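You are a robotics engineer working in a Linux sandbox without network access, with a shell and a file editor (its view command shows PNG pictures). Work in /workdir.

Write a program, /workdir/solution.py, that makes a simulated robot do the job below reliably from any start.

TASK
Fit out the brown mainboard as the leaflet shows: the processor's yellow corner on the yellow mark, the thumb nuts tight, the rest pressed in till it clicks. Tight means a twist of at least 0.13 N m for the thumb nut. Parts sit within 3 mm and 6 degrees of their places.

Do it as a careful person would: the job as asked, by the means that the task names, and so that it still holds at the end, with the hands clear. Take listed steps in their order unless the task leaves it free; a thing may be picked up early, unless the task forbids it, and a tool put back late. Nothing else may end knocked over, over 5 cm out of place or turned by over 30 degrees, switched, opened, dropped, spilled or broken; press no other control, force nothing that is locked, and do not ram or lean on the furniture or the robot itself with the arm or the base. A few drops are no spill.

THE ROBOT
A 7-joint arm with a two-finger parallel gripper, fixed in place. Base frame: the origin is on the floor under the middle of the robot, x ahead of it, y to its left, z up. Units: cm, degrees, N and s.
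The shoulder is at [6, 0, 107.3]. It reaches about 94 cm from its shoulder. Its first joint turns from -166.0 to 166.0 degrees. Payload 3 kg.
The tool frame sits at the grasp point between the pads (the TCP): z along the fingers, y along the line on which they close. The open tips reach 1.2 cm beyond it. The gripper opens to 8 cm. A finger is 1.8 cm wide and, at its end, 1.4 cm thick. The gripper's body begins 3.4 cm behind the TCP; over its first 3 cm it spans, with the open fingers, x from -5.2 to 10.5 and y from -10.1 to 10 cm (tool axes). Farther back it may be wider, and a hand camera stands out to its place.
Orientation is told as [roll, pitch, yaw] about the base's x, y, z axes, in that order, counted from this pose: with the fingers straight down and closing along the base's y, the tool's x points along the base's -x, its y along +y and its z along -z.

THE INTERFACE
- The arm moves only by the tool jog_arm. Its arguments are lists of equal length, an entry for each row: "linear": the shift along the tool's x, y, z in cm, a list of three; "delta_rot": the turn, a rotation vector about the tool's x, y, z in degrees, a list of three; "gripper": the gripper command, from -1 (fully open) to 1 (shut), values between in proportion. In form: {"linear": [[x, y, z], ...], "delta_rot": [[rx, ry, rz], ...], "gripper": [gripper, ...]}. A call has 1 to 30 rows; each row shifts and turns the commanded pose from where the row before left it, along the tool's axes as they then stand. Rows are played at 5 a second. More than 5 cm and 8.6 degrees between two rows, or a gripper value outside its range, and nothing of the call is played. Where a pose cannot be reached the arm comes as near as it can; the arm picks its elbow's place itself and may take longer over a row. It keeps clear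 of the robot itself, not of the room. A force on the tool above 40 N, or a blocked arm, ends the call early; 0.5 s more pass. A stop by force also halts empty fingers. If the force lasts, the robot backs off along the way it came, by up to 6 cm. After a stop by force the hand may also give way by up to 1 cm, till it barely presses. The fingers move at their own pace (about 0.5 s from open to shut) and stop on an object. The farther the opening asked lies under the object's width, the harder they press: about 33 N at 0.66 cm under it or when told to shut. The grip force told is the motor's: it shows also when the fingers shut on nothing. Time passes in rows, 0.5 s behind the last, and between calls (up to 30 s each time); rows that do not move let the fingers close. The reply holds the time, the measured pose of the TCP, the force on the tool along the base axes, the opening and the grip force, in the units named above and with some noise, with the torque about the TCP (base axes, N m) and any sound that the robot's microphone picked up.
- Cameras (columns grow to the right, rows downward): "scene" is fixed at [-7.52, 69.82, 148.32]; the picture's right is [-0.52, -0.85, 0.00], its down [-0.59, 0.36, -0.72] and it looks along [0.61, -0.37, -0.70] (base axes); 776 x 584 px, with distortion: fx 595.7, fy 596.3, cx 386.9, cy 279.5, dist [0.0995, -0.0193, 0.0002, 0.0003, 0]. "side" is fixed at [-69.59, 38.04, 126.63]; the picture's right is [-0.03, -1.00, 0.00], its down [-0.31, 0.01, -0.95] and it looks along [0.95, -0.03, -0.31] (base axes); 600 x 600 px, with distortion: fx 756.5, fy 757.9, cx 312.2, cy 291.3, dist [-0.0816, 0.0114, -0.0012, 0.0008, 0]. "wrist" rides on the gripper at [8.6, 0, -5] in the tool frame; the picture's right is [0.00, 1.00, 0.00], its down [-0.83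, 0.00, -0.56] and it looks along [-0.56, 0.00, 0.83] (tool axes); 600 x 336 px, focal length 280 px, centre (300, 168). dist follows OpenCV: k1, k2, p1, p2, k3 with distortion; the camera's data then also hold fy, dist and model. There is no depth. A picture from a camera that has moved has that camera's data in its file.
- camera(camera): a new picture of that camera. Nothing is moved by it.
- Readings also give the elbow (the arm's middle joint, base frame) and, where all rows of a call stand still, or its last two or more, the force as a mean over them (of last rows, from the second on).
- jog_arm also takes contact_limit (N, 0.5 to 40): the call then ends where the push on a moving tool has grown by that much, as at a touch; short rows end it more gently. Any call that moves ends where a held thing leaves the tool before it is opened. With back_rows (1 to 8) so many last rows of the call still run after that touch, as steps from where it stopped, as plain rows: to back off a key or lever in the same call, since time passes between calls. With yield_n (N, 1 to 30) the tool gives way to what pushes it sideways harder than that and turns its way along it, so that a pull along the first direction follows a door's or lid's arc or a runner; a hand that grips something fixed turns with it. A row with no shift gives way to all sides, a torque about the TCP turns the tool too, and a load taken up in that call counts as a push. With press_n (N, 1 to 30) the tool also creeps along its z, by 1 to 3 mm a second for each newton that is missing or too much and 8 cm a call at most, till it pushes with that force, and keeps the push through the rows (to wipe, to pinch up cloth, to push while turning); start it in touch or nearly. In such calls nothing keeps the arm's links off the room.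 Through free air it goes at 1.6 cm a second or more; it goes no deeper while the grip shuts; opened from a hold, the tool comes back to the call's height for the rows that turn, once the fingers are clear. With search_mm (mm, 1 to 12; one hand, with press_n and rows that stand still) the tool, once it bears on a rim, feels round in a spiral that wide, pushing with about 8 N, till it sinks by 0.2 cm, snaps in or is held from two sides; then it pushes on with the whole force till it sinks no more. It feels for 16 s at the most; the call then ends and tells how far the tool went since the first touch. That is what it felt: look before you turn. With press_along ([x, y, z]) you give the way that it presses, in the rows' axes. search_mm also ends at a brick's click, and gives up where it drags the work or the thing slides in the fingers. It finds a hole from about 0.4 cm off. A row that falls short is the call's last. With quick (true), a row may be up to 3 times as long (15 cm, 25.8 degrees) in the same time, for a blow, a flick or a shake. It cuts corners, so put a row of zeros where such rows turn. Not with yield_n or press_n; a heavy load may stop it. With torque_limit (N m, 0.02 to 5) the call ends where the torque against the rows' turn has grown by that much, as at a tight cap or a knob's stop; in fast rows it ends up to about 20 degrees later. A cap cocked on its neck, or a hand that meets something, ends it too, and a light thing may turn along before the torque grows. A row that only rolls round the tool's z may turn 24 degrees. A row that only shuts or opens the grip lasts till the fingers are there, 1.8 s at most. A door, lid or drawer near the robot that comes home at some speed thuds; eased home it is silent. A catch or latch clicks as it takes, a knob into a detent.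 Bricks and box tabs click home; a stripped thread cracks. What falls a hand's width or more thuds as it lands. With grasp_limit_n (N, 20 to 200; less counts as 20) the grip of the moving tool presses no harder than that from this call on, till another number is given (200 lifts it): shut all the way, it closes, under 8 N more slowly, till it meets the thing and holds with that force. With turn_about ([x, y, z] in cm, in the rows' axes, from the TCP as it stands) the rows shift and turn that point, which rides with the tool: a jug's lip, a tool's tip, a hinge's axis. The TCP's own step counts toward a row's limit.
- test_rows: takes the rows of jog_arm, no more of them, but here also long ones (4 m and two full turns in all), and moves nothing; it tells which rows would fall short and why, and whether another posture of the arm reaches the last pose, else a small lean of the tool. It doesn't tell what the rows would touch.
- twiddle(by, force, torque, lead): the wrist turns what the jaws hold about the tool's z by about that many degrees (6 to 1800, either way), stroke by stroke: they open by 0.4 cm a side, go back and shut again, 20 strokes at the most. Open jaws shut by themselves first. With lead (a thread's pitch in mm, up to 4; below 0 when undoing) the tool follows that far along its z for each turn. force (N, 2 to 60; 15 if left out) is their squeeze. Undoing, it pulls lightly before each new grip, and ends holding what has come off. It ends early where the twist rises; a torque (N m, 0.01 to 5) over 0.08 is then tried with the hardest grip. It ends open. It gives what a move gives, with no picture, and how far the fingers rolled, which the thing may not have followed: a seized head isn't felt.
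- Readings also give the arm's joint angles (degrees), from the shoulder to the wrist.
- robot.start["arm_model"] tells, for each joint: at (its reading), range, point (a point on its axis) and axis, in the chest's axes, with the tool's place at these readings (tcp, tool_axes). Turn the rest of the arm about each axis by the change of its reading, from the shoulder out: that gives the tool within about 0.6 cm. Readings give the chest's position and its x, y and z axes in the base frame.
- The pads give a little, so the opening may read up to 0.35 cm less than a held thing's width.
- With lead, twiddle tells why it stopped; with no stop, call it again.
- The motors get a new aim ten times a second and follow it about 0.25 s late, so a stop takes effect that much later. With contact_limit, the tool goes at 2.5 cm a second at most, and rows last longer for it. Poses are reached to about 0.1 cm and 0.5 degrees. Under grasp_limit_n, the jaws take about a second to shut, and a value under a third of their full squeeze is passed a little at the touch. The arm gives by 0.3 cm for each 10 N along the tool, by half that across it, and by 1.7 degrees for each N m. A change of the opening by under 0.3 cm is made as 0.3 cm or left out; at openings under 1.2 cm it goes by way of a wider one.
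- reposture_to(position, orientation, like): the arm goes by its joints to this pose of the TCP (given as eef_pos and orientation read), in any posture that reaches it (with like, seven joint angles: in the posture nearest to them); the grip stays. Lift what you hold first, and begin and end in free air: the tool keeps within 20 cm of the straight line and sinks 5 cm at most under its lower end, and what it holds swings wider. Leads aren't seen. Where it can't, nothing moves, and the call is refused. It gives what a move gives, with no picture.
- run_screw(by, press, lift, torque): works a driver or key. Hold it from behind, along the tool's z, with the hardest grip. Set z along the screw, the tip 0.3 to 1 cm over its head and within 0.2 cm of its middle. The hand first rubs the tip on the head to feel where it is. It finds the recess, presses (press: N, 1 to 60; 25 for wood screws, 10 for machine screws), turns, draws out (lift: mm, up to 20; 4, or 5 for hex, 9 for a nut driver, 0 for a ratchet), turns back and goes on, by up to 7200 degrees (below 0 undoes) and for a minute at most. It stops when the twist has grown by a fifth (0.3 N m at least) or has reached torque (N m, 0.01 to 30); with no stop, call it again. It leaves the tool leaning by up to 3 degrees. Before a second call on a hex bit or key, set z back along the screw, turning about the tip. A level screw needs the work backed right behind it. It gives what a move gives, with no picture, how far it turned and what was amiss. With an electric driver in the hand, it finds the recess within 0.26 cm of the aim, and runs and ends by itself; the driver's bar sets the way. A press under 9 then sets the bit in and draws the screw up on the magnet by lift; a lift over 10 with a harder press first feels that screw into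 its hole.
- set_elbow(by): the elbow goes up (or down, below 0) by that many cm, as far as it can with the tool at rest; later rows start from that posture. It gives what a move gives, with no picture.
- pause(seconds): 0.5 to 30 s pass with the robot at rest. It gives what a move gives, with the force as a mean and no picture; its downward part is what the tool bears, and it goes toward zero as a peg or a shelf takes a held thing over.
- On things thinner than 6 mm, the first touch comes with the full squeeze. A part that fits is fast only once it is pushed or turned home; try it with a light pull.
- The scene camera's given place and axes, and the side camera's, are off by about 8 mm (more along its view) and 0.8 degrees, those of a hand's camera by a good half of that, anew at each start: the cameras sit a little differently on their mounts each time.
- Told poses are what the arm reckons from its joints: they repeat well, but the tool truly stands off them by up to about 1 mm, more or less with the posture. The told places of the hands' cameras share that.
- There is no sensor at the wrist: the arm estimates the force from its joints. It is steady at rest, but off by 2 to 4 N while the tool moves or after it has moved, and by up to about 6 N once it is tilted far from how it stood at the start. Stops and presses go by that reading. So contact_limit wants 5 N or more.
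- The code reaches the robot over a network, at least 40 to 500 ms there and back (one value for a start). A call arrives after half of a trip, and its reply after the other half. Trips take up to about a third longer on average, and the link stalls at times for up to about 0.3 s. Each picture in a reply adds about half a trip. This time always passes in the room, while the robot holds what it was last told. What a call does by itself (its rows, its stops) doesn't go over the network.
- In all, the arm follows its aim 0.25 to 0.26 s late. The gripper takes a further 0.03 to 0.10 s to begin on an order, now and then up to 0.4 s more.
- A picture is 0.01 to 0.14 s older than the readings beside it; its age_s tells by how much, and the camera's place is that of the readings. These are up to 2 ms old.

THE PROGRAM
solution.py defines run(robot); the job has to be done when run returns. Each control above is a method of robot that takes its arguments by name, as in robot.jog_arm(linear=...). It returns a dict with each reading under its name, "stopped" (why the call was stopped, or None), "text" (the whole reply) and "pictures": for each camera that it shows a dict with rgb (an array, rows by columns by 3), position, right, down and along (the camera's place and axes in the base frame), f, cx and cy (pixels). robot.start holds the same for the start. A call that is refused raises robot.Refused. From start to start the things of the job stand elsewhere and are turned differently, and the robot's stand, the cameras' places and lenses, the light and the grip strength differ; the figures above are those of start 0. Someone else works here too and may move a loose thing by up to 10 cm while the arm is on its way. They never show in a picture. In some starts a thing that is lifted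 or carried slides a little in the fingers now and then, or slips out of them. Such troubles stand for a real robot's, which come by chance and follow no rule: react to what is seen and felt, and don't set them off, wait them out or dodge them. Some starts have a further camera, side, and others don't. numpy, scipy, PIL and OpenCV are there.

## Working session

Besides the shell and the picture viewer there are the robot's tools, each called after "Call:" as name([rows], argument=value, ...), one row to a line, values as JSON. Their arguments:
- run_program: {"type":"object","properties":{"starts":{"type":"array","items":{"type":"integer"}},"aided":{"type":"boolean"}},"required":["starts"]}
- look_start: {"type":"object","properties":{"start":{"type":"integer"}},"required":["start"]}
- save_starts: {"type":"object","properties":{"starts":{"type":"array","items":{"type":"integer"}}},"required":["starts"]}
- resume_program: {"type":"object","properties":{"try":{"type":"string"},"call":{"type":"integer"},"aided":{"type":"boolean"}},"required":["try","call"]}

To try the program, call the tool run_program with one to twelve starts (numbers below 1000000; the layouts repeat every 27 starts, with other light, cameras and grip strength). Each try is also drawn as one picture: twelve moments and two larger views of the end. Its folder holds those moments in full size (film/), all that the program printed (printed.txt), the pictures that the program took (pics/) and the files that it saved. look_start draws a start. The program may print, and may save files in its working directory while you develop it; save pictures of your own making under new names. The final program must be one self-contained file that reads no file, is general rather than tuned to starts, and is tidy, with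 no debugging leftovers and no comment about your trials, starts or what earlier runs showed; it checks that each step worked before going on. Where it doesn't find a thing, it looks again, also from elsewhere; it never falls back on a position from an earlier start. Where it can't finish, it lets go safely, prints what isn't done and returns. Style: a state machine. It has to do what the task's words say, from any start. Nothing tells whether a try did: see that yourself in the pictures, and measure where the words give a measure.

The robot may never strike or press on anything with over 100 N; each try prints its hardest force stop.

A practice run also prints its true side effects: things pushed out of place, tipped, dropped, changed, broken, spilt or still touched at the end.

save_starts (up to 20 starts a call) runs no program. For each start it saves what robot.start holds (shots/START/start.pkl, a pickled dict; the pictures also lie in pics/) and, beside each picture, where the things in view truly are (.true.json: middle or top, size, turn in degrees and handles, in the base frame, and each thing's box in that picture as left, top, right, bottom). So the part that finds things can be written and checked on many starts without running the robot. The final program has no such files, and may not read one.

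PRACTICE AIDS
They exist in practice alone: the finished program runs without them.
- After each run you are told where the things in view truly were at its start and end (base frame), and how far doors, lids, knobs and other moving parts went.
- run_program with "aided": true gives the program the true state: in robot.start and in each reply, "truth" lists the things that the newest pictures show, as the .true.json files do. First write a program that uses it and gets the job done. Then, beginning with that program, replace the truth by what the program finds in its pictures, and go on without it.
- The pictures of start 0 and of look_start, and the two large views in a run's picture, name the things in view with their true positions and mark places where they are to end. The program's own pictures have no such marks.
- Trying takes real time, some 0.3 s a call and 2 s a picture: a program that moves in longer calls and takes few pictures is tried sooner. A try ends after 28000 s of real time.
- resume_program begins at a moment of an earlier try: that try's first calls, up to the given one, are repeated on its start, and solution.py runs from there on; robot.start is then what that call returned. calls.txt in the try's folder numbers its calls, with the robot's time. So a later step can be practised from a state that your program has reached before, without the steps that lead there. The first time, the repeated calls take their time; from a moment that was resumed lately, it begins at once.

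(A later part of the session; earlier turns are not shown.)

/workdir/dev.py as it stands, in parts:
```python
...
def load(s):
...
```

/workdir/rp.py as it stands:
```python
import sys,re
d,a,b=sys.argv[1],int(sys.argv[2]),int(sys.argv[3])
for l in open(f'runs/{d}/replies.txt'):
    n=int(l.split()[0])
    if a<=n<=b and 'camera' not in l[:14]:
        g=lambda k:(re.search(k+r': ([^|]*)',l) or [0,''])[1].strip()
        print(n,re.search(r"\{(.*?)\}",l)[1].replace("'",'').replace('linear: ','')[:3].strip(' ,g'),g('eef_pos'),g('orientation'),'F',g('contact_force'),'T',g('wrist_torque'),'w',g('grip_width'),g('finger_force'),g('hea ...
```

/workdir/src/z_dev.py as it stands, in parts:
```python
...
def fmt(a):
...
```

```bash
cd /workdir; cat src/g_job.py | head -420
```

```text
# ---------------------------------------------------------------------------------------------
# The job, as a state machine
# ---------------------------------------------------------------------------------------------

TOUCH = 7.0                             # the force at which a careful move stops, in N
GENTLE = 4.0                            # the push that shows how deep a part goes by itself
FIRM = 28.0                             # the hardest push that a part is given
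STROKES = 9                             # long turns of the wrist that run a nut down
TWISTS = (0, 9, -9, 20, -20, 35, -35)   # how far a part may have turned in the fingers
TORQUES = (0.16, 0.15, 0.14, 0.14)      # the twists that it is then tried with, in N m
PATIENCE = 7                            # how many setbacks a part may have
CLUTTER = Boxes.of([(-50, 46, -17, 17, TABLE, 5.4)])    # what parts may fill while they are not found
LAID = {PROCESSOR: 0.2, COOLER: 0.25, NUT: 0.72}        # parts without a click: how far above their seats they may stop
EASIEST_FIRST = [FAN, MEMORY, DRIVE, COOLER, SQUARE_SINK, NARROW_SINK, GRAPHICS, NETWORK, PROCESSOR, NUT, CELL]

# Views as (x, y) aimed at, distance, yaw and tilt.
TOUR = [((0, 0), 28, 0, 20), ((-8, 2), 17, -80, -20), ((-7, 3), 17, 0, 40), ((6, 0), 16, 0, -25),
        ((8, 0), 17, 80, -20), ((6, -3), 17, 170, 10)]
SURVEY = [((22, -1), 26, 90, 15), ((29, -1), 33, 0, 20), ((35, -1), 26, -90, 20),
          ((-25, -1), 26, -90, 15), ((-32, -1), 33, 0, 20), ((-37, -1), 26, 90, 20)]
SWEEP = [((x, y), 27, None, 15) for x, y in ((-46, -6), (-44, 10), (-28, 8), (-26, -8), (-6, -6), (-4, 10), (10, 8),
                                             (12, -8), (28, -8), (26, 10), (40, 8), (42, -6))]


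class Job:
    """Each state is a method that does one step, checks it, and returns the state to go on with."""

    def __init__(self, robot):
        self.robot, self.arm = robot, Arm(robot)
        self.parts = [Part(kind) for kind in KINDS for _ in kind.seats]
        self.board = np.eye(4)          # where the board is now
        self.part = None                # the part being worked on
        self.move = None                # the move planned for it
        self.way = None                 # from its grasp to where the hand comes in from
        self.grasp = None               # the tool in its frame while it is held
        self.clue = None                # a point near which it is looked for
        self.jams = 0                   # how often it has stuck on its way in, in this move

    def run(self):
        state = self.find_board
        while state:
            log("==", state.__name__, self.part.kind.name if self.part else "")
            state = state()

    # Moving

    @property
    def others(self):
        return [part for part in self.parts if part is not self.part]

    def obstacles(self, parts):
        return boxes_of(parts, FIXED + BOARD_BOXES.at(self.board))

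    def surroundings(self):
        """All that the hand has to keep clear of on its way."""
        parts = self.parts if self.grasp is None else self.others
        unknown = self.grasp is None and any(part.pose is None for part in parts)
        return self.obstacles(parts) + CLUTTER if unknown and self.move is None else self.obstacles(parts)

    def travel(self, end):
        """Takes the hand, and what it holds, over everything to a pose. True if it got there."""
        arm = self.arm
        load = None if self.grasp is None else self.part.kind.body.at(inverse(self.grasp))
        for again in (False, True):
            if again:
                self.go_home()
            path = route(arm, end, self.surroundings(), load)
            stopped = SHORT if path is None else arm.play(path)
            if stopped or gap(arm.tool, end)[0] > 1: log("travel failed", path is None, stopped, end, arm.tool, arm.reply["joint angles"])
            if stopped != SHORT:
                break
        return not stopped and gap(arm.tool, end)[0] < 1

    def go_home(self):
        """Brings the arm into its plain posture, with the hand high over the mat."""
        place = np.array([np.clip(self.arm.shoulder[0], -20, 20), -6, 28])
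        home = pose(place, tool_axes(heading(place - self.arm.shoulder) - 45))
        if max(gap(self.arm.tool, home)) > 3:
            self.arm.unwind(home)

    def descend(self, end, way):
        """Comes in on a pose in stages, each of which corrects the one before. True if it got there."""
        in_line = np.linalg.norm(np.cross((self.arm.tool - end)[:3, 3], unit(way))) < 0.15
        for distance in (np.linalg.norm(way), 2.0, 0.8, 0.0)[int(in_line):]:
            if self.arm.move(shifted(end, unit(way) * distance), contact_limit=TOUCH):
                break
        return gap(self.arm.tool, end)[0] < 0.3

    def let_go(self, place):
        """Opens the fingers round the part, which stands in that pose, and backs away from it."""
        arm = self.arm
        arm.ease()
        arm.set_fingers(openings(arm.width + 0.1)[1])
        self.part.pose, self.grasp = place, None
        arm.shift(way_out(arm, arm.tool, self.part.boxes, self.obstacles(self.others)), 1.5)

    # Looking

    def view_of(self, target, distance, yaw=None, tilt=0.0, others=()):
        """A list with a new view of the target, or an empty one."""
        self.move, self.arm.opening = None, FULL_OPENING
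        end = viewpoint(self.arm, target, distance, self.surroundings(), yaw, tilt, others)
        return [self.arm.look()] if end is not None and self.travel(end) else []

    def views_from(self, wishes):
        return [view for aim, *wish in wishes for view in self.view_of(np.array([*aim, 0.0]), *wish)]

    def views_around(self, target, distance, count):
        views = []
        for _ in range(count):
            views += self.view_of(target, distance, others=views)
        return views

    def sight(self, views, hints=(), near=None):
        """The likeliest sighting of the part; it may also be in a free holder."""
        kind = self.part.kind
        taken = [other.pose for other in self.others if other.kind is kind and other.pose is not None]
        free = [pose(place) for place in kind.holders if all(gap(pose(place), other)[0] > 1 for other in taken)]
        sighting = Search(kind, views, self.others, near).best([*hints, *(Sighting(place, True) for place in free)])
        log("sight", sighting, view=views, shape=kind.shape)
        return sighting

    def note(self, sighting, views, examined):
        """Takes a sighting for the part's place if it is sure, which is returned."""
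        part = self.part
        part.pose, self.clue = sighting.pose if sighting.sure else None, sighting.pose[:3, 3]
        part.flat, part.views, part.examined, part.seat = sighting.flat, views, examined, None
        return sighting.sure

    def board_in(self, view, place):
        """The board's pose as a view has it, with the part in that place; None if it isn't about where it was."""
        blockers = boxes_of(self.others + [Part(self.part.kind, place)]).grown(0.15)
        fits = [fit_edges(BOARD, self.board, [view], slack, reaches=reaches, blockers=blockers) for slack, reaches in
                (([0.12, 0.12, 0.12, 0.05, 0.05, 0.1], (4, 2)), ([0.6, 0.6, 0.1, 0.05, 0.05, 2], (20, 12, 6, 3, 2)))]
        fit = fits[1] if fits[1].support > fits[0].support + 0.1 else fits[0]
        log("board", fit, self.board, fits[0].support, fits[1].support, view=view, shape=BOARD)
        if fit.support < 0.3 and fit.count > 100:
            return None
        if fit is fits[1] or gap(fit.pose, self.board)[0] > 0.2:
            self.shift_board(fit.pose)
        return fit.pose

    def shift_board(self, place):
        """Takes note that the board, with all that is on it, has slid to a pose."""
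        place = pose(place[:3, 3] * [1, 1, 0], turn(Z * heading(place[:3, 0])))
        for part in self.parts:
            if part.seat is not None:
                part.pose = place @ inverse(self.board) @ part.pose
        self.board = place

    def check_grasp(self, view):
        """Measures how the part sits in the fingers, where it may have slid or turned. True if it is there."""
        arm, kind, tool = self.arm, self.part.kind, self.arm.tool
        if arm.width < max(0.1, self.move.width - 0.5):
            return False
        expected = tool @ inverse(self.grasp)
        fit = fit_edges(kind.shape, expected, [view], [0.15, 0.08, 0.1, 0.3, 0.3, 0.3], tool[:3, :3])
        first = fit
        if fit.support < 0.8:
            down, slack = -retreat(tool) @ tool[:3, :3], [0.3, 0.08, 0.3, 0.5 + abs(self.move.roll), 6, 0.5]
            rivals = [(fit.support + 0.2, fit)]
            for slide, angle in itertools.product(np.r_[np.outer([0, 0.5, 1.1], down), [0.6 * X, -0.6 * X]], TWISTS):
                change = pose(0.5 * Z + slide) @ about(Y, angle) @ pose(-0.5 * Z)
                rival = fit_edges(kind.shape, tool @ change @ inverse(self.grasp), [view], slack, tool[:3, :3])
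                doubt = np.dot(gap(rival.pose, expected), [0.03, 0.004]) + 0.1 * (rival.count < 0.6 * fit.count)
                rivals.append((rival.support - doubt, rival))
            fit = max(rivals, key=lambda entry: entry[0])[1]
        log("in hand", fit, expected, int(fit is not first), first.support, arm.width, view=view, shape=kind.shape)
        if fit.support > 0.3:
            self.grasp = inverse(fit.pose) @ tool
        return True

    def check_fins(self, view):
        """Makes sure that a held part with fins is the way round it was taken to be. If not, its pose is set right."""
        part, move, place = self.part, self.move, self.arm.tool @ inverse(self.grasp)
        change = inverse(place) @ Search(part.kind, [view], []).by_fins(place, 0.25)
        if gap(part.kind.nearest(change, np.eye(4)), np.eye(4))[1] < 10:
            return True
        log("fins", change)
        self.grasp, move.grasp = inverse(change) @ self.grasp, inverse(change) @ move.grasp
        part.pose, move.start, move.end = part.pose @ change, move.start @ change, move.end @ change
        return False

    def setback(self, state):
        """Counts a step that didn't work, and goes on with that state while there is patience left."""
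        self.part.setbacks += 1
        return state if self.part.setbacks <= PATIENCE else self.give_up

    # States: finding things

    def find_board(self):
        """Spots the board in the scene camera's picture, and then from above."""
        arm = self.arm
        for _ in range(2):
            data = self.robot.camera(camera="scene")["pictures"]["scene"]
            for guess in spot_board(View(data, told_pose(data)), (45, 0), 70, np.arange(69.0, 82, 3))[:3]:
                arm.frame = shifted(guess, 4 * Z)
                for view in self.view_of(0 * Z, 32, 0, 20):
                    view.pose = arm.frame @ view.pose
                    near = spot_board(view, guess[:3, 3], 28, guess[2, 3] + np.arange(-7.5, 8, 1.5))[0]
                    view.pose = inverse(near) @ view.pose
                    arm.gains = white_balance([view])
                    view.image *= arm.gains
                    fit = fit_edges(BOARD, self.board, [view], [2, 2, 2, 0.02, 0.02, 3], reaches=(16, 12, 8, 4, 2))
                    log("board", fit)
                    if fit.support > 0.45:
                        arm.frame = near @ fit.pose
                        return self.calibrate
        return self.give_up

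    def calibrate(self):
        """Measures the board's pose and the wrist camera's true place from several sides."""
        arm = self.arm
        views = self.views_from(TOUR)
        if len(views) < 3:
            return self.give_up
        fit = fit_edges(BOARD, self.board, views, [2, 2, 2, 0.02, 0.02, 3] + [0.5] * 6, reaches=(16, 12, 8, 4, 2, 2))
        log("calibrated", fit, len(views), fit.mount[:3, 3], rotvec(fit.mount[:3, :3]))
        arm.frame, arm.mount = arm.frame @ fit.pose, arm.mount @ fit.mount
        return self.survey if fit.support > 0.4 else self.give_up

    def survey(self):
        """Finds the parts on both sides of the board."""
        views = self.views_from(SURVEY)
        for self.part in sorted(self.parts, key=lambda part: EASIEST_FIRST.index(part.kind)):
            self.note(self.sight(views), views, False)
        for self.part in self.parts:
            if self.part.pose is None:
                self.look_closely(self.sight(self.part.views), self.part.views)
        return self.choose

    def look_closely(self, sighting, views):
        """Checks a sighting from near by. True if the part is found."""
        views = self.views_around(sighting.pose[:3, 3], 13 + self.part.kind.radius, 2) + views
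        return self.note(self.sight(views, [sighting], self.part.pose), views, True)

    def examine(self):
        """Measures a part that doesn't rest squarely."""
        found = self.look_closely(Sighting(self.part.pose, self.part.flat), self.part.views)
        return self.choose if found else self.setback(self.search)

    def search(self):
        """Looks for the part near the clue, and then all over the bench."""
        part = self.part
        last = [] if part.pose is None else [Sighting(part.pose, part.flat)]
        part.pose = part.seat = None
        for place in ([] if self.clue is None else [self.clue]) + [None]:
            views = self.views_from(SWEEP) if place is None else self.views_around(place * [1, 1, 0], 25, 3)
            if self.look_closely(self.sight(views, last), views):
                return self.choose
        return self.setback(self.uncover)

    def uncover(self):
        """Puts aside a part that leans on something, as that may be the one that is missing."""
        leaning = [part for part in self.others if part.pose is not None and part.seat is None and not part.flat]
        return self.put_aside(sorted(leaning, key=lambda part: -part.kind.radius))

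    def refind_board(self):
        """Finds the board again after it has been moved."""
        views = self.views_around(self.board[:3, 3], 30, 2)
        blockers = boxes_of([part for part in self.parts if part.seat is None])
        guesses = [self.board] + [guess for view in views for guess in spot_board(view, self.board[:3, 3], 30, [0.0])[:1]]
        fits = [fit_edges(BOARD, guess, views, [2, 2, 0.05, 0.02, 0.02, 4], reaches=(12, 8, 4, 2), blockers=blockers)
                for guess in guesses if views]
        if fits:
            self.shift_board(max(fits, key=lambda fit: fit.support).pose)
        return self.choose

    # States: planning

    def free_seats(self, kind):
        return [seat for seat in kind.seats if all(other.seat != seat for other in self.others)]

    def plan(self, others, aside=False):
        move = Planner(self.arm, self.part, others, self.board, aside).next_move(self.free_seats(self.part.kind))
        log("plan", self.part.kind.name, move)
        return move

    def choose(self):
        """Picks the next part in the leaflet's order, and plans its move."""
        steps = [[part for part in self.parts if part.kind in step and not part.done] for step in STEPS]
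        waiting = next(filter(None, steps), None)
        if waiting is None:
            return self.finish
        waiting.sort(key=lambda part: (part.pose is None, KINDS.index(part.kind),
                                       0 if part.pose is None else np.linalg.norm(part.pose[:3, 3] - self.arm.shoulder)))
        unseen = [part for part in self.parts if part.pose is None and not part.setbacks]
        for self.part in unseen + waiting:
            part = self.part
            if part.pose is None:
                self.clue = np.array(part.kind.holders[0]) if part.kind.holders else None
                return self.search
            if not part.flat and not part.examined:
                return self.examine
            self.move = self.plan(self.others)
            if np.isfinite(self.move.cost):
                return self.approach
        return self.setback(self.make_room)

    def make_room(self):
        """Puts aside a loose part that is in the way of the one whose turn it is."""
        part = self.part
        needed = part.boxes + part.kind.body.at(self.board @ pose(self.free_seats(part.kind)))
        distances = {other: other.boxes.room(needed, 12).min() for other in self.others
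                     if other.pose is not None and other.seat is None and other.kind.rests}
        near = sorted((other for other in distances if distances[other] < 12), key=distances.get)
        for other in near[:3]:
            if np.isfinite(self.plan([p for p in self.others if p is not other]).cost):
                return self.put_aside([other] + near)
        return self.put_aside(near) if part.examined else self.examine

    def put_aside(self, parts):
        """Plans a move out of the way for the first of these parts that has one."""
        for self.part in [part for part in parts if not part.moved_aside]:
            part = self.part
            if part.flat or part.examined or self.look_closely(Sighting(part.pose), part.views):
                self.move = self.plan(self.others, aside=True)
                if np.isfinite(self.move.cost):
                    return self.approach
        return self.choose

    # States: moving a part

    def approach(self):
        """Goes to just short of the grasp, and makes sure that the part is where it was seen."""
        arm, part, move = self.arm, self.part, self.move
        arm.opening = openings(move.width, move.roll)[0]
        self.way = way_out(arm, move.tool, part.boxes, self.obstacles(self.others))
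        if not self.travel(shifted(move.tool, self.way)):
            part.failed.append(move.tool)
            return self.setback(self.examine)
        view = arm.look()
        here = Search(part.kind, [view], self.others).confirm(part.pose, part.flat)
        log("hover", here, part.pose, view=view, shape=part.kind.shape)
        self.clue = part.pose[:3, 3]
        if not here.sure and not (part.examined and here.support + here.colour > 0.6):
            part.failed.append(move.tool)
            return self.setback(self.search)
        best = Search(part.kind, [view] + part.views, self.others, here.pose).best([here])
        place = part.kind.nearest(best.pose, move.start)
        log("hover2", best, part.pose)
        if gap(place, move.start)[0] > 0.6 or gap(place, move.start)[1] > 12:
            self.note(best, [view] + part.views, False)
            return self.setback(self.search if part.pose is None else self.examine)
        if part.flat and best.flat:
            place = part.kind.nearest(here.pose, move.start)
        part.pose = move.start = self.true_to(place, move.start)
        return self.take

    def true_to(self, place, planned):
        """A measured pose, but for a round part without the turn about its axis, which tells nothing."""
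        axis, count = self.part.kind.turns
        if count < 8:
            return place
        return pose(place[:3, 3], turn(swing(planned[:3, :3] @ axis, place[:3, :3] @ axis)) @ planned[:3, :3])

    def take(self):
        """Takes the part and lifts it."""
        arm, part, move = self.arm, self.part, self.move
        if self.descend(move.tool, self.way):
            arm.set_fingers(0.0)
            log("shut", arm.width, move.width, arm.force, inverse(move.tool) @ arm.tool)
            if abs(arm.width - move.width) < 0.45 + abs(move.roll) / 25 and arm.width > 0.1:
                grasp = inverse(move.start) @ arm.tool @ rolled(-move.roll)
                self.grasp = grasp @ pose(Y * (inverse(grasp) @ move.grasp)[1, 3])
                part.seat, self.jams = None, 0
                if arm.shift(2.5 * Z, 0.8):
                    arm.set_fingers(0.0)
                return self.carry
            arm.set_fingers(openings(move.width, move.roll)[0])
        log("missed", inverse(move.tool) @ arm.tool, arm.force)
        part.failed.append(move.tool)
        arm.shift(self.way)
        return self.setback(self.search)

    def carry(self):
        """Brings the part over its goal, and measures both there."""
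        arm, part, move = self.arm, self.part, self.move
        entry = part.kind.entry if move.role == "seat" else 0.0
        arrived = arm.width > 0.1 and self.travel(shifted(move.end, Z * (entry + 1.5)) @ self.grasp)
        view = arm.look()
        planned = arm.tool @ inverse(self.grasp)
        if not self.check_grasp(view):
            return self.dropped
        self.grasp = inverse(self.true_to(arm.tool @ inverse(self.grasp), planned)) @ arm.tool
        if not arrived:
            self.jams += 1
            arm.shift(2 * Z)
            return self.setback(self.carry if self.jams < 2 else self.take_back)
        distance, angle = gap(arm.tool @ inverse(self.grasp), planned)
        if distance > 0.5 or angle > 5:
            return self.setback(self.carry if self.hand_fits() else self.take_back)
        if not self.check_fins(view) and move.role == "seat":
            return self.setback(self.take_back)
        if move.role != "seat":
            return self.set_down
        seat = self.seat_at(move.end)
        twin = inverse(self.board @ pose(seat)) @ move.end
        board = self.board_in(view, arm.tool @ inverse(self.grasp))
        if board is None:
            return self.setback(self.take_back)
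        move.end = board @ pose(seat) @ part.kind.nearest(np.eye(4), twin)
        return self.insert

    def seat_at(self, place):
        return min(self.part.kind.seats, key=lambda seat: np.linalg.norm(apply(self.board, seat) - place[:3, 3]))

    def hand_fits(self):
        """Whether the hand can bring the part to its goal as it holds it now."""
        tools, obstacles = (self.move.end @ self.grasp)[None], self.obstacles(self.others)
        room = least_room(HAND_BOXES + finger_boxes(self.arm.width, self.arm.width + 0.7), tools, obstacles, 1)
        return room[0] > -0.1 and np.isfinite(arm_cost(self.arm, tools, obstacles)[0])

    def take_back(self):
        """Turns the move into one that puts the part down again."""
        self.part.failed.append(self.move.end @ self.move.grasp)
        self.move.end = Planner(self.arm, self.part, self.others, self.board).put_down(self.grasp, self.move.width)
        self.move.role = "start"
```

```bash
cd /workdir; sed -n '420,600p' src/g_job.py; cat src/z_dev.py
```

```text
        self.move.role = "start"
        return self.carry

    def dropped(self):
        """The fingers are empty: the part is to be looked for under them."""
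        self.clue, self.grasp = self.arm.tool[:3, 3], None
        return self.setback(self.search)

    def height(self):
        """How far the held part is above its goal."""
        return (self.arm.tool @ inverse(self.grasp) - self.move.end)[2, 3]

    def lower(self, entry):
        """Lowers the part towards its goal till it meets something."""
        tool = self.move.end @ self.grasp
        for height in (entry + 0.8, entry + 0.25, -0.35):
            if self.arm.move(shifted(tool, Z * height), 0.2 if height < 0 else 1.0, contact_limit=TOUCH):
                break
        log("lowered", inverse(self.move.end) @ self.arm.tool @ inverse(self.grasp), self.arm.force, self.arm.clicked)

    def set_down(self):
        """Stands the part on the mat, and sees how it has come to rest."""
        part, move = self.part, self.move
        self.lower(0.0)
        if self.arm.width < 0.1:
            return self.dropped
        self.let_go(move.end)
        part.moved_aside = True
        views = [self.arm.look()]
        found = self.note(Search(part.kind, views, self.others).confirm(move.end, True), views, False)
        if move.role == "start":
            return self.refind_board
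        return self.choose if found else self.search

    def insert(self):
        """Sets the part into its seat, and presses it home if it is of those that click."""
        arm, kind = self.arm, self.part.kind
        arm.clicked = False
        self.lower(kind.entry)
        arm.push(GENTLE)
        if self.jams and not arm.clicked and self.height() > LAID.get(kind, kind.entry - 0.2):
            arm.play([arm.tool] * 30, press_n=10, search_mm=2 + self.jams, press_along=(-arm.tool[2, :3]).tolist())
            log("felt", arm.reply["text"][-200:], self.height())
        if kind not in LAID:
            arm.push(FIRM)
        log("pushed", inverse(self.move.end) @ arm.tool @ inverse(self.grasp), arm.force, arm.clicked)
        if arm.width < 0.1:
            return self.dropped
        if arm.clicked or self.height() < LAID.get(kind, 0.3):
            return self.release
        self.jams += 1
        arm.ease()
        arm.shift(Z * (kind.entry + 1.5 - self.height()), 0.8)
        return self.setback(self.carry if self.jams < 3 else self.take_back)

    def release(self):
        """Lets go of the part on its seat, and checks by sight that it sits there."""
        arm, part, move = self.arm, self.part, self.move
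        part.seat = self.seat_at(move.end)
        self.let_go(shifted(move.end, Z * 0.54 * (part.kind is NUT)))
        if arm.clicked and part.kind not in LAID:
            part.done = True
            return self.choose
        if not self.sits(arm.look()):
            self.clue = part.pose[:3, 3]
            return self.setback(self.search)
        if part.kind is NUT:
            return self.tighten
        part.done = part.kind in LAID
        return self.choose if part.done else self.press

    def sits(self, view):
        """Whether a view shows the part on its seat. Its pose is set to what is seen."""
        part = self.part
        board = self.board_in(view, part.pose)
        seat = part.kind.nearest((self.board if board is None else board) @ pose(part.seat), part.pose)
        fit = fit_edges(part.kind.shape, part.pose, [view], [0.2, 0.2, 0.1, 2, 2, 3], reaches=(10, 5, 2),
                        blockers=boxes_of(self.others))
        log("sits", fit, seat, view=view, shape=part.kind.shape)
        part.pose = self.true_to(fit.pose, seat)
        off, angle = (part.pose - seat)[:3, 3], gap(part.pose, seat)[1]
        return fit.support > 0.35 and np.hypot(*off[:2]) < 0.25 and off[2] < LAID.get(part.kind, 0.5) + 0.1 and angle < 5

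    def press(self):
        """Presses a part that hasn't clicked yet with the tips of the shut fingers."""
        arm, part = self.arm, self.part
        self.clue = part.pose[:3, 3]
        tool = upright_over(arm, apply(part.pose, part.kind.push) + TIP * Z, 0.0, self.obstacles(self.others))
        arm.opening = 0.0
        if tool is not None and self.travel(shifted(tool, 2.5 * Z)):
            arm.move(shifted(tool, -0.4 * Z), 0.3, contact_limit=TOUCH)
            arm.push(FIRM + 4)
            log("pressed", inverse(tool) @ arm.tool, arm.force, arm.clicked)
            arm.ease()
            arm.shift(HOVER * Z)
        part.done = arm.clicked
        return self.choose if part.done else self.setback(self.search)

    def tighten(self):
        """Runs the nut down its stud with long strokes of the wrist, and tries its twist."""
        arm, part = self.arm, self.part
        seat = apply(self.board, part.seat)
        self.clue, arm.opening = seat, 2.7
        middle = heading(seat - arm.shoulder) - (arm.kinematics.low[6] + arm.kinematics.high[6]) / 2 - 90
        tool = pose([*part.pose[:2, 3], 5.3], tool_axes(middle + 120))
        if not (self.travel(shifted(tool, 3 * Z)) and self.descend(tool, 3 * Z)):
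            arm.shift(HOVER * Z)
            return self.setback(self.search)
        for _ in range(STROKES):
            rolls = np.r_[0, 0, np.arange(1, 11), [10] * 3, np.arange(9, -1, -1)] * 23.9
            stopped = arm.play([tool @ about(Z, roll) for roll in rolls], [2.7] + [0.0] * 13 + [2.7] * 11)
            if stopped:
                break
        arm.move(tool @ about(Z, 120))
        tight = False
        for torque in TORQUES:
            tight = tight or "torque asked for" in (arm.call("twiddle", by=900, lead=0.8, torque=torque, force=40) or "")
        log("twiddle", tight, arm.reply["text"][-110:])
        arm.set_fingers(2.7)
        arm.shift(HOVER * Z)
        part.pose = pose(seat)
        part.done = self.sits(arm.look()) and tight
        return self.choose if part.done else self.setback(self.search)

    # States: the end

    def finish(self):
        self.arm.shift(12 * Z)
        print("The board is fitted out.")

    def give_up(self):
        """Puts down what is held, takes the hand away, and tells what is left."""
        if self.grasp is not None:
            self.take_back()
            if not self.travel(shifted(self.move.end, 1.5 * Z) @ self.grasp):
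                self.go_home()
            self.arm.shift(Z * (TABLE - self.arm.tool[2, 3]), 0.4, contact_limit=TOUCH)
            self.let_go(self.arm.tool @ inverse(self.grasp))
        self.arm.shift(10 * Z)
        print("Not done:", ", ".join(part.kind.name for part in self.parts if not part.done))


def run(robot):
    Job(robot).run()


# ---- development only ----
import pickle, time, traceback
np.set_printoptions(suppress=True, precision=2, linewidth=200)
DEV = dict(n=0, robot=None, t0=time.time(), job=None)
def fmt(a):
    if isinstance(a, Fit): return f"[sup {a.support:.2f} n {a.count} at {a.pose[:3,3]}]"
    if isinstance(a, Sighting): return f"[sup {a.support:.2f} col {a.colour:.2f} m {a.merit:.2f} {'flat' if a.flat else 'FREE'} {'' if a.sure else 'UNSURE'} at {a.pose[:3,3].round(1)} up {a.pose[2,:3].round(1)}]"
    if isinstance(a, Move):
        if not np.isfinite(a.cost): return 'NONE'
        f=lambda t:f"lean {angle_between(t[:3,2],-Z):.0f} yaw {(split_axes(t[:3,:3])[1]-90+180)%360-180:.0f}"
        return f"cost {a.cost:.1f} roll {a.roll} w {a.width:.1f} at {a.grasp[:3,3]} {f(a.tool)} -> {a.role} {a.end[:3,3].round(1)} {f(a.end@a.grasp)}"
    if isinstance(a, np.ndarray) and a.shape == (4, 4): return f"{a[:3,3]}r{rotvec(a[:3,:3]).round(1)}"
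    if isinstance(a, float): return f"{a:.2f}"
    return str(a).replace('\n',' | ')
def overlay(shape,place,view,half=None,size=440,reach=2,blockers=None,gamma=.7):
    c=view.project(apply(place,shape.corners)); c=np.clip(c,-20,view.size+20); mid=(c.min(0)+c.max(0))/2
    half=half or max((c.max(0)-c.min(0))*[1,4/3])/2*1.15+25
    sc=size/(2*half); A=np.array([[sc,0,size/2-sc*mid[0]],[0,sc,size*3/8-sc*mid[1]]])
    im=cv2.warpAffine((255*np.clip(view.image/200,0,1)**gamma).astype(np.uint8)[:,:,::-1],A,(size,size*3//4),flags=cv2.INTER_CUBIC)
    k,px,n,off,sco=trace_edges(shape,place,view,reach,blockers)
    good=(sco*np.exp(-.5*(off/.5)**2)).sum(1)>.12
    for p,g in zip(px@A[:,:2].T+A[:,2],good): cv2.circle(im,(int(p[0]*16),int(p[1]*16)),18,(0,255,0) if g else (0,0,255),-1,cv2.LINE_AA,4)
    return im
def log(*a, view=None, shape=None):
    a=list(a)
    if len(a)>2 and isinstance(a[1],(Fit,Sighting)) and isinstance(a[2],np.ndarray) and a[2].shape==(4,4):
        d=pose(a[1].pose[:3,3]-a[2][:3,3],a[1].pose[:3,:3]@a[2][:3,:3].T); a[2]='d '+fmt(d)
    r=DEV['robot']; tag=''
    if isinstance(view,list):
        view=[v for v in view if v.inside(v.project(a[1].pose[:3,3]))]; view=min(view,key=lambda v:np.linalg.norm(v.eye-a[1].pose[:3,3]),default=None)
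        a.insert(2,DEV['job'].part.kind.name)
    if view is not None:
        DEV['n']+=1; tag=f"#{DEV['n']}"
        im=overlay(shape,a[1].pose,view); cv2.putText(im,f"{tag} {a[0]} {a[1].support:.2f}",(4,16),0,.55,(0,255,255),1,cv2.LINE_AA)
        cv2.imwrite(f"o{DEV['n']:03d}.jpg",im)
    if r is None: print(*map(fmt,a)); return
    with open('log.txt','a') as f: print(f"{r.calls} t{r.clock:.0f}",tag,*map(fmt,a),file=f)
    if a[0]=='==' and a[1] in('choose','give_up','finish'):
        j=DEV['job']
        with open('states.pkl','ab') as f: pickle.dump(dict(call=r.calls,frame=j.arm.frame,mount=j.arm.mount,gains=j.arm.gains,board=j.board,opening=j.arm.opening,
            parts=[(p.kind.name,p.pose,p.flat,p.seat,p.done,p.moved_aside) for p in j.parts]),f)
class Spy:
    def __init__(s,r): s.r=r; s.start=r.start; s.Refused=r.Refused; s.calls=0; s.clock=0
    def __getattr__(s,name):
        def f(**k):
            try: o=getattr(s.r,name)(**k)
            except s.Refused as e: log('REFUSED',name,str(e)[:200]); raise
            s.calls+=1; s.clock=o.get('clock',s.clock)
            with open('replies.txt','a') as g: print(s.calls,name,{q:(v if q not in('linear','delta_rot','gripper') else len(v)) for q,v in k.items()},o['text'].replace('\n',' | ')[:1100],file=g)
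            for line in o['text'].split('\n'):
                if line.startswith('heard') and line!='heard: snap' or line.startswith('stopped') and 'as much as was asked' not in line: log('!!',line[:160])
            if name=='camera' and k['camera']=='wrist':
                d=dict(o['pictures']['wrist']); d.pop('rgb'); o2=DEV['job'].arm.reply; d.update(call=s.calls,width=o2['grip_width'],eef=o2['eef_pos'],ori=o2['orientation'])
                with open('cams.pkl','ab') as g: pickle.dump(d,g)
            return o
        return f
def run(robot):
    DEV['robot']=Spy(robot); DEV['job']=job=Job(DEV['robot'])
    try:
        if 'RESUME' in globals():
            R=RESUME; K={k.name:k for st in STEPS for k in st}; a=job.arm; A=lambda x:None if x is None else np.array(x)
            a.frame,a.mount,a.gains,job.board,a.opening=A(R['frame']),A(R['mount']),A(R['gains']),A(R['board']),R['opening']
            job.parts=[Part(K[n],A(p),flat=f,seat=s,done=d,moved_aside=m) for n,p,f,s,d,m in R['parts']]; DEV['robot'].calls=R['call']
            job.find_board=job.choose
        job.run()
    except Exception: print(traceback.format_exc())
    print('real',round(time.time()-DEV['t0']),'setbacks',[(p.kind.name,p.setbacks) for p in job.parts if p.setbacks])
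```

```bash
cd /workdir; cat seq.sh ex.sh; sh seq.sh runs/017_start50/log.txt
```

```text
#!/bin/sh
# compact state sequence of a log
grep " == " $1 | awk '{n=$5 $6; if(n!=p) printf "\n%s %s %s:", $1,$2,n; p=n; printf " %s",$4} END {print ""}' | sed 's/ approach take carry insert release/ OK/; s/ choose//g'
#!/bin/sh
# ex.sh run from to : log lines of calls from..to
awk -v a=$2 -v b=$3 '$1>=a && $1<=b' runs/$1/log.txt | grep -v " == \(choose\|take \|insert\|release\)" | sed 's/  */ /g; s/\[ /[/g; s/ \]/]/g' | cut -c1-${4:-190}
 find_board calibrate survey
27 t53 networkcard:
27 t53 processor: OK
46 t106 squareheat: OK
67 t141 narrowheat: OK
88 t173 coincell: approach search OK
117 t227 bluedrive: OK
140 t264 finnedcooler: OK
158 t294 thumbnut: OK tighten approach take carry insert release tighten examine approach take carry insert release tighten approach take carry insert release tighten
305 t741 orangefan: OK
328 t773 memorystick: OK approach take carry insert release
372 t839 graphicscard: approach take carry carry take_back carry take_back carry take_back carry dropped search approach take carry carry take_back carry set_down refind_board approach give_up
```

```bash
cd /workdir; sh ex.sh 017_start50 370 470 230; ls runs/017_start50 runs/017_start50/film
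```

```text
372 t839 plan graphics card cost 1.2 roll 0 w 1.6 at [0.02 3.08 0.26] lean 1 yaw 178 -> seat [-6.3 3.2 3.4] lean 0 yaw 0
372 t839 == approach graphics card
374 t844 #79 hover [sup 0.73 col 0.60 m 1.71 flat at [-19.3 -2.6 1.8] up [0. -0. 1.]] d [-0.01 -0.08 0.02]r[0.1 -0. 0.1]
374 t844 hover2 [sup 0.82 col 0.77 m 2.29 flat at [-19.3 -2.6 1.8] up [0. -0. 1.]] d [-0.03 -0.01 0.04]r[0.2 0.3 0.1]
379 t856 shut 1.66 1.65 [-0.99 -0.71 1.] [-0.02 -0.01 -0.02]r[0.1 -0.1 -0.1]
380 t857 !! stopped in row 5: the force on the tool passed its limit at 41 N (the readings are from after the stop); the commanded pose is now the measured one
381 t858 == carry graphics card
382 t859 !! stopped in row 2: the force on the tool passed its limit at 45 N (the readings are from after the stop); the commanded pose is now the measured one
382 t859 travel failed False stopped in row 2: the force on the tool passed its limit at 45 N (the readings are from after the stop); the commanded pose is now the measured one [-6.25 6.3 6.13]r[-127.3 127. 0.1] [-19.27 -6.37 2.75
383 t859 #80 in hand [sup 0.91 n 76 at [-19.26 -3.3 2.07]] d [-0.06 0. -0.37]r[0.2 0. 0.2] 1 0.41 1.66
384 t861 !! stopped in row 2: the force on the tool passed its limit at 43 N (the readings are from after the stop); the commanded pose is now the measured one
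384 t861 == carry graphics card
385 t862 !! stopped in row 2: the force on the tool passed its limit at 40 N (the readings are from after the stop); the commanded pose is now the measured one
385 t862 travel failed False stopped in row 2: the force on the tool passed its limit at 40 N (the readings are from after the stop); the commanded pose is now the measured one [-6.29 6.3 6.51]r[-127.1 127.1 0.3] [-19.15 -6.82 3.2
386 t862 #81 in hand [sup 0.91 n 87 at [-19.16 -3.72 2.1]] d [-0.01 -0.01 -0.48]r[-0.2 0.1 -0.] 1 0.44 1.66
387 t864 == take_back graphics card
387 t864 == carry graphics card
388 t867 !! stopped in row 2: the force on the tool passed its limit at 45 N (the readings are from after the stop); the commanded pose is now the measured one
388 t867 travel failed False stopped in row 2: the force on the tool passed its limit at 45 N (the readings are from after the stop); the commanded pose is now the measured one [-19.37 -5.75 4.41]r[-128.4 -125.1 0.4] [-18.9 -7.43 
389 t867 #82 in hand [sup 0.81 n 113 at [-19.01 -3.89 2.17]] d [-0.02 0.44 -0.67]r[-1.9 0. 0.] 1 0.48 1.66
390 t869 !! stopped in row 2: the force on the tool passed its limit at 43 N (the readings are from after the stop); the commanded pose is now the measured one
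390 t869 == take_back graphics card
390 t869 == carry graphics card
391 t871 !! stopped in row 2: the force on the tool passed its limit at 47 N (the readings are from after the stop); the commanded pose is now the measured one
391 t871 travel failed False stopped in row 2: the force on the tool passed its limit at 47 N (the readings are from after the stop); the commanded pose is now the measured one [-19.37 -6.27 4.94]r[-127.4 -124.2 -1.8] [-18.75 -7.8
392 t871 #83 in hand [sup 0.78 n 121 at [-18.73 -4.67 1.58]] d [0.12 -0.25 -1.59]r[-3. 0.3 0.1] 1 0.46 1.66
393 t873 !! stopped in row 2: the force on the tool passed its limit at 40 N (the readings are from after the stop); the commanded pose is now the measured one
393 t873 == take_back graphics card
393 t873 == carry graphics card
394 t876 !! stopped in row 3: the held thing left the tool; the commanded pose is now the measured one
394 t876 travel failed False stopped in row 3: the held thing left the tool; the commanded pose is now the measured one [-19.53 -6.32 6.36]r[-126.2 -122.7 -5.3] [-18.83 -7.63 8.84]r[126. 127.6 -3.6] [7.6, 33.1, 51.2, 127.5, -39.5,
395 t876 == dropped graphics card
395 t876 == search graphics card
401 t886 #84 sight [sup 0.86 col 0.63 m 2.01 FREE at [-18.8 -5. 2.2] up [0. 0.1 1.]] graphics card
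405 t897 #85 sight [sup 0.84 col 0.61 m 2.18 FREE at [-18.8 -5. 2.3] up [0. 0.1 1.]] graphics card
405 t897 plan graphics card cost 1.3 roll 0 w 1.6 at [0.02 3.08 0.26] lean 4 yaw 1 -> seat [-6.3 3.2 3.4] lean 0 yaw -180
405 t897 == approach graphics card
407 t908 #86 hover [sup 0.68 col 0.39 m 1.39 FREE at [-18.8 -5. 2.5] up [0. 0.1 1.]] d [0.04 -0.03 0.24]r[0.5 0.4 -0.3]
407 t908 hover2 [sup 0.78 col 0.59 m 2.13 FREE at [-18.8 -5. 2.2] up [0. 0.1 1.]] d [0. 0.01 -0.01]r[-0.1 0. -0.]
411 t921 shut 1.66 1.65 [-1.7 -0.14 0.1] [-0.02 0.01 -0.01]r[0.4 -0.2 -0.1]
412 t923 !! stopped in row 5: the force on the tool passed its limit at 40 N (the readings are from after the stop); the commanded pose is now the measured one
413 t924 == carry graphics card
414 t925 !! stopped in row 3: the force on the tool passed its limit at 45 N (the readings are from after the stop); the commanded pose is now the measured one
414 t925 travel failed False stopped in row 3: the force on the tool passed its limit at 45 N (the readings are from after the stop); the commanded pose is now the measured one [-6.24 6.26 6.12]r[-127.1 -127.3 0.6] [-18.42 -9.19 3
415 t925 #87 in hand [sup 0.64 n 62 at [-18.61 -5.93 2.76]] d [-0.06 0.28 -0.03]r[0.1 -0.3 -0.1] 0 0.64 1.66
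416 t926 !! stopped in row 2: the force on the tool passed its limit at 43 N (the readings are from after the stop); the commanded pose is now the measured one
416 t926 == carry graphics card
417 t927 !! stopped in row 3: the force on the tool passed its limit at 45 N (the readings are from after the stop); the commanded pose is now the measured one
417 t927 travel failed False stopped in row 3: the force on the tool passed its limit at 45 N (the readings are from after the stop); the commanded pose is now the measured one [-6.31 6.54 6.12]r[127. 127.5 -0.1] [-18.27 -9.83 3.9
418 t927 #88 in hand [sup 0.58 n 62 at [-18.49 -6.5 3.27]] d [-0. 0.06 -0.01]r[0.1 -0.2 0.] 0 0.58 1.66
419 t929 !! stopped in row 2: the force on the tool passed its limit at 42 N (the readings are from after the stop); the commanded pose is now the measured one
419 t929 == take_back graphics card
419 t929 == carry graphics card
421 t932 #89 in hand [sup 0.65 n 62 at [-18.63 -5.49 3.61]] d [0. -0.06 0.01]r[0. 0. 0.] 0 0.65 1.66
421 t932 == set_down graphics card
422 t933 lowered [-0.13 0.59 1.36]r[0.4 0.3 0.6] [1.97 -6.37 -2.2] True
426 t937 == refind_board graphics card
430 t944 plan graphics card cost 1.5 roll 0 w 1.6 at [0.02 3.08 2.48] lean 4 yaw -178 -> seat [-5.9 3.1 3.4] lean 0 yaw 3
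430 t944 == approach graphics card
432 t949 #90 hover [sup 0.62 col 0.72 m 1.68 flat at [-18.6 -6. 2.1] up [0. 0.1 1.]] d [0.08 -1.18 -0.07]r[-0. 0.1 0.6]
432 t949 hover2 [sup 0.62 col 0.56 m 1.79 flat at [-18.6 -5.8 2.3] up [0. 0.1 1.]] d [0.03 -0.92 0.06]r[-0.7 -0.1 0.2]
432 t949 == give_up graphics card
runs/017_start50:
calls.txt
cams.pkl
film
film.png
log.txt
o001.jpg
o002.jpg
o003.jpg
o004.jpg
o005.jpg
o006.jpg
o007.jpg
o008.jpg
o009.jpg
o010.jpg
o011.jpg
o012.jpg
o013.jpg
o014.jpg
o015.jpg
o016.jpg
o017.jpg
o018.jpg
o019.jpg
o020.jpg
o021.jpg
o022.jpg
o023.jpg
o024.jpg
o025.jpg
o026.jpg
o027.jpg
o028.jpg
o029.jpg
o030.jpg
o031.jpg
o032.jpg
o033.jpg
o034.jpg
o035.jpg
o036.jpg
o037.jpg
o038.jpg
o039.jpg
o040.jpg
o041.jpg
o042.jpg
o043.jpg
o044.jpg
o045.jpg
o046.jpg
o047.jpg
o048.jpg
o049.jpg
o050.jpg
o051.jpg
o052.jpg
o053.jpg
o054.jpg
o055.jpg
o056.jpg
o057.jpg
o058.jpg
o059.jpg
o060.jpg
o061.jpg
o062.jpg
o063.jpg
o064.jpg
o065.jpg
o066.jpg
o067.jpg
o068.jpg
o069.jpg
o070.jpg
o071.jpg
o072.jpg
o073.jpg
o074.jpg
o075.jpg
o076.jpg
o077.jpg
o078.jpg
o079.jpg
o080.jpg
o081.jpg
o082.jpg
o083.jpg
o084.jpg
o085.jpg
o086.jpg
o087.jpg
o088.jpg
o089.jpg
o090.jpg
pics
printed.txt
replies.txt
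solution.py
states.pkl

runs/017_start50/film:
00_0s.png
01_37s.png
02_89s.png
03_127s.png
04_163s.png
05_235s.png
06_293s.png
07_411s.png
08_518s.png
09_725s.png
10_850s.png
11_953s.png
```

```bash
cd /workdir; cat t37.py; python t37.py 017_start50 374 383 386 389 407 415; python rp.py 017_start50 378 386
```

```text
from dbg import *
d=sys.argv[1]; V=views_of('runs/'+d)
ims=[]
for c in sys.argv[2:]:
    v=V[int(c)]; im=(255*np.clip(v.image/200,0,1)**.7).astype(np.uint8)[:,:,::-1].copy(); cv2.putText(im,c,(4,16),0,.55,(0,255,255),1,cv2.LINE_AA); ims.append(im)
sheet(ims,3)
378 2 [32.79, 48.23, 77.13] [-0.5, 0.5, -136.4] F [-0.5, -0.2, 1.0] T [-0.05, -0.04, 0.06] w 2.64 0.0  
379 2 [32.81, 48.2, 77.15] [-0.8, 0.3, -136.3] F [-1.2, 0.2, 1.0] T [0.04, -0.02, 0.11] w 1.66 31.0  
380 5 [32.61, 47.84, 77.57] [-0.8, -0.5, -136.0] F [-3.0, -4.9, -1.5] T [0.1, 0.04, -0.21] w 1.66 31.0  the force on the tool passed its limit a
381 2 [32.6, 47.84, 77.57] [-0.7, -0.5, -136.0] F [-2.1, -4.7, -2.4] T [0.1, 0.1, -0.2] w 1.66 30.8  
382 30 [32.48, 47.63, 77.83] [-0.7, -0.9, -135.6] F [-2.7, -4.1, -5.8] T [0.11, 0.01, -0.02] w 1.66 30.9  the force on the tool passed its limit a
384 2 [32.32, 47.31, 78.34] [-0.8, -0.9, -135.2] F [-3.1, -4.4, -7.7] T [0.13, -0.14, 0.1] w 1.66 30.9  the force on the tool passed its limit a
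385 30 [32.26, 47.24, 78.36] [-0.8, -1.0, -135.1] F [-0.3, 1.8, -5.0] T [0.03, 0.01, 0.0] w 1.66 31.2  the force on the tool passed its limit a
```

View /workdir/view/m.jpg

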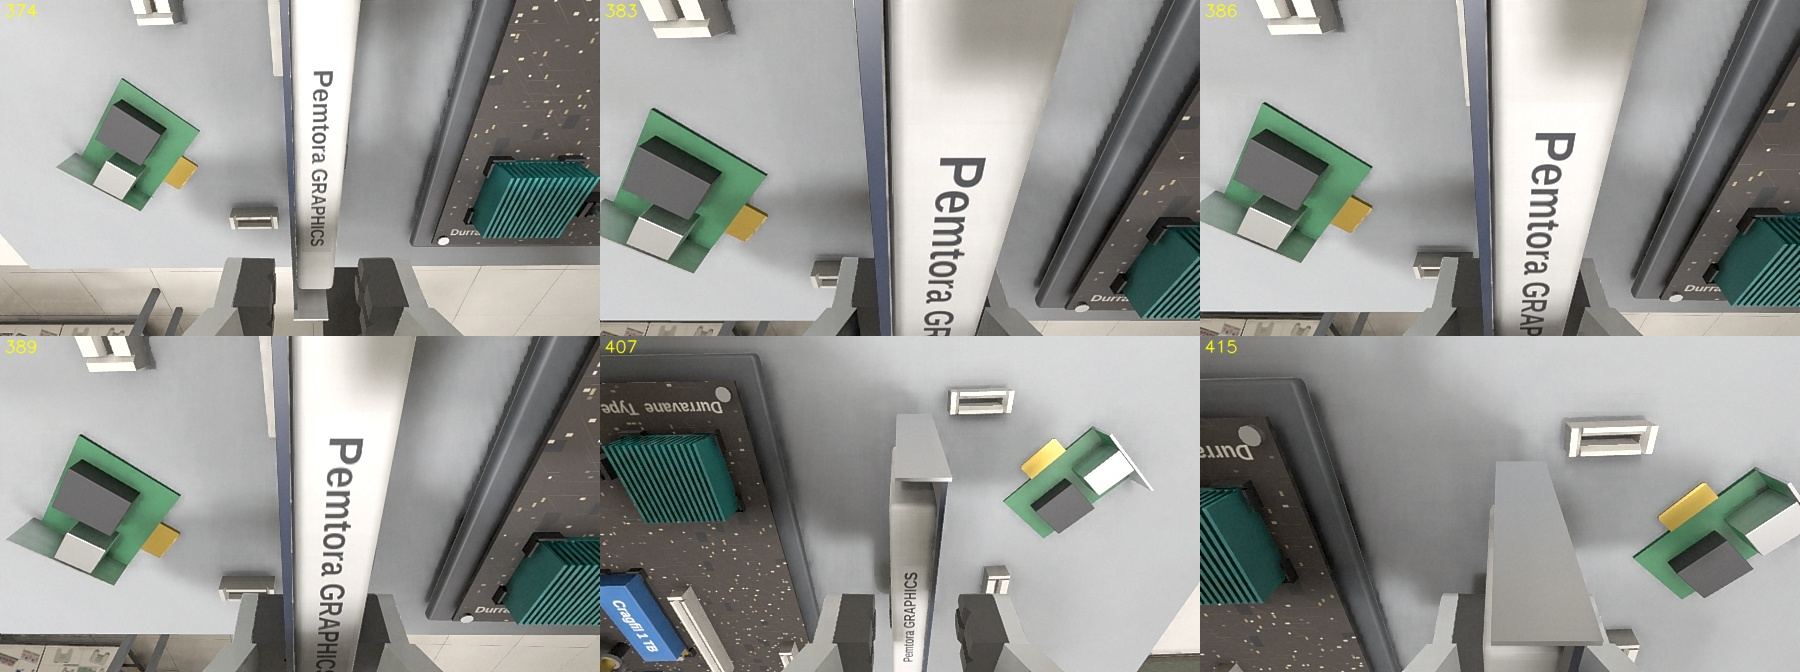

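```bash
cd /workdir; python - <<'E'
import pickle,json,glob,numpy as np
from dbg import *
S=[]
with open('runs/017_start50/states.pkl','rb') as f:
    while True:
        try: S.append(pickle.load(f))
        except EOFError: break
for s in S:
    g=[p for p in s['parts'] if p[0]=='graphics card'][0]
    print(s['call'], fmt(g[1]) if g[1] is not None else None)
E
ls shots/23 shots/23/pics; cat shots/23/pics/*scene.true.json | python -c "
import json,sys
d=json.load(sys.stdin)
for t in (d if isinstance(d,list) else d.get('things',d)): 
    if 'graph' in json.dumps(t) or 'holder' in json.dumps(t): print(t)
"; python t37.py 017_start50 21 23 25 397 399 401 403 405 432
```

```text
27 [-19.31  -2.56   1.78]r[  1.2  -0.5 178.4]
46 [-19.31  -2.56   1.78]r[  1.2  -0.5 178.4]
67 [-19.31  -2.56   1.78]r[  1.2  -0.5 178.4]
88 [-19.31  -2.56   1.78]r[  1.2  -0.5 178.4]
101 [-19.31  -2.56   1.78]r[  1.2  -0.5 178.4]
117 [-19.31  -2.56   1.78]r[  1.2  -0.5 178.4]
140 [-19.31  -2.56   1.78]r[  1.2  -0.5 178.4]
158 [-19.31  -2.56   1.78]r[  1.2  -0.5 178.4]
195 [-19.31  -2.56   1.78]r[  1.2  -0.5 178.4]
230 [-19.31  -2.56   1.78]r[  1.2  -0.5 178.4]
234 [-19.31  -2.56   1.78]r[  1.2  -0.5 178.4]
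270 [-19.31  -2.56   1.78]r[  1.2  -0.5 178.4]
305 [-19.31  -2.56   1.78]r[  1.2  -0.5 178.4]
328 [-19.31  -2.56   1.78]r[  1.2  -0.5 178.4]
352 [-19.31  -2.56   1.78]r[  1.2  -0.5 178.4]
372 [-19.31  -2.56   1.78]r[  1.2  -0.5 178.4]
405 [-18.81  -4.97   2.25]r[  -1.7   -6.2 -178.7]
430 [-18.63  -4.84   2.2 ]r[  -1.8   -6.2 -178.1]
432 [-18.6   -5.75   2.26]r[  -1.7   -7.2 -177.9]
shots/23:
pics
start.pkl

shots/23/pics:
000_scene.json
000_scene.png
000_scene.true.json
000_side.json
000_side.png
000_side.true.json
000_wrist.json
000_wrist.png
000_wrist.true.json
{'name': 'graphics card', 'centre': [35.0, 50.4, 76.9], 'size': [1.7, 14.7, 6.8], 'yaw': 134.0, 'tilt': 2, 'foot_top_z': [73.3, 80.4], 'box': [190, 323, 296, 405]}
```

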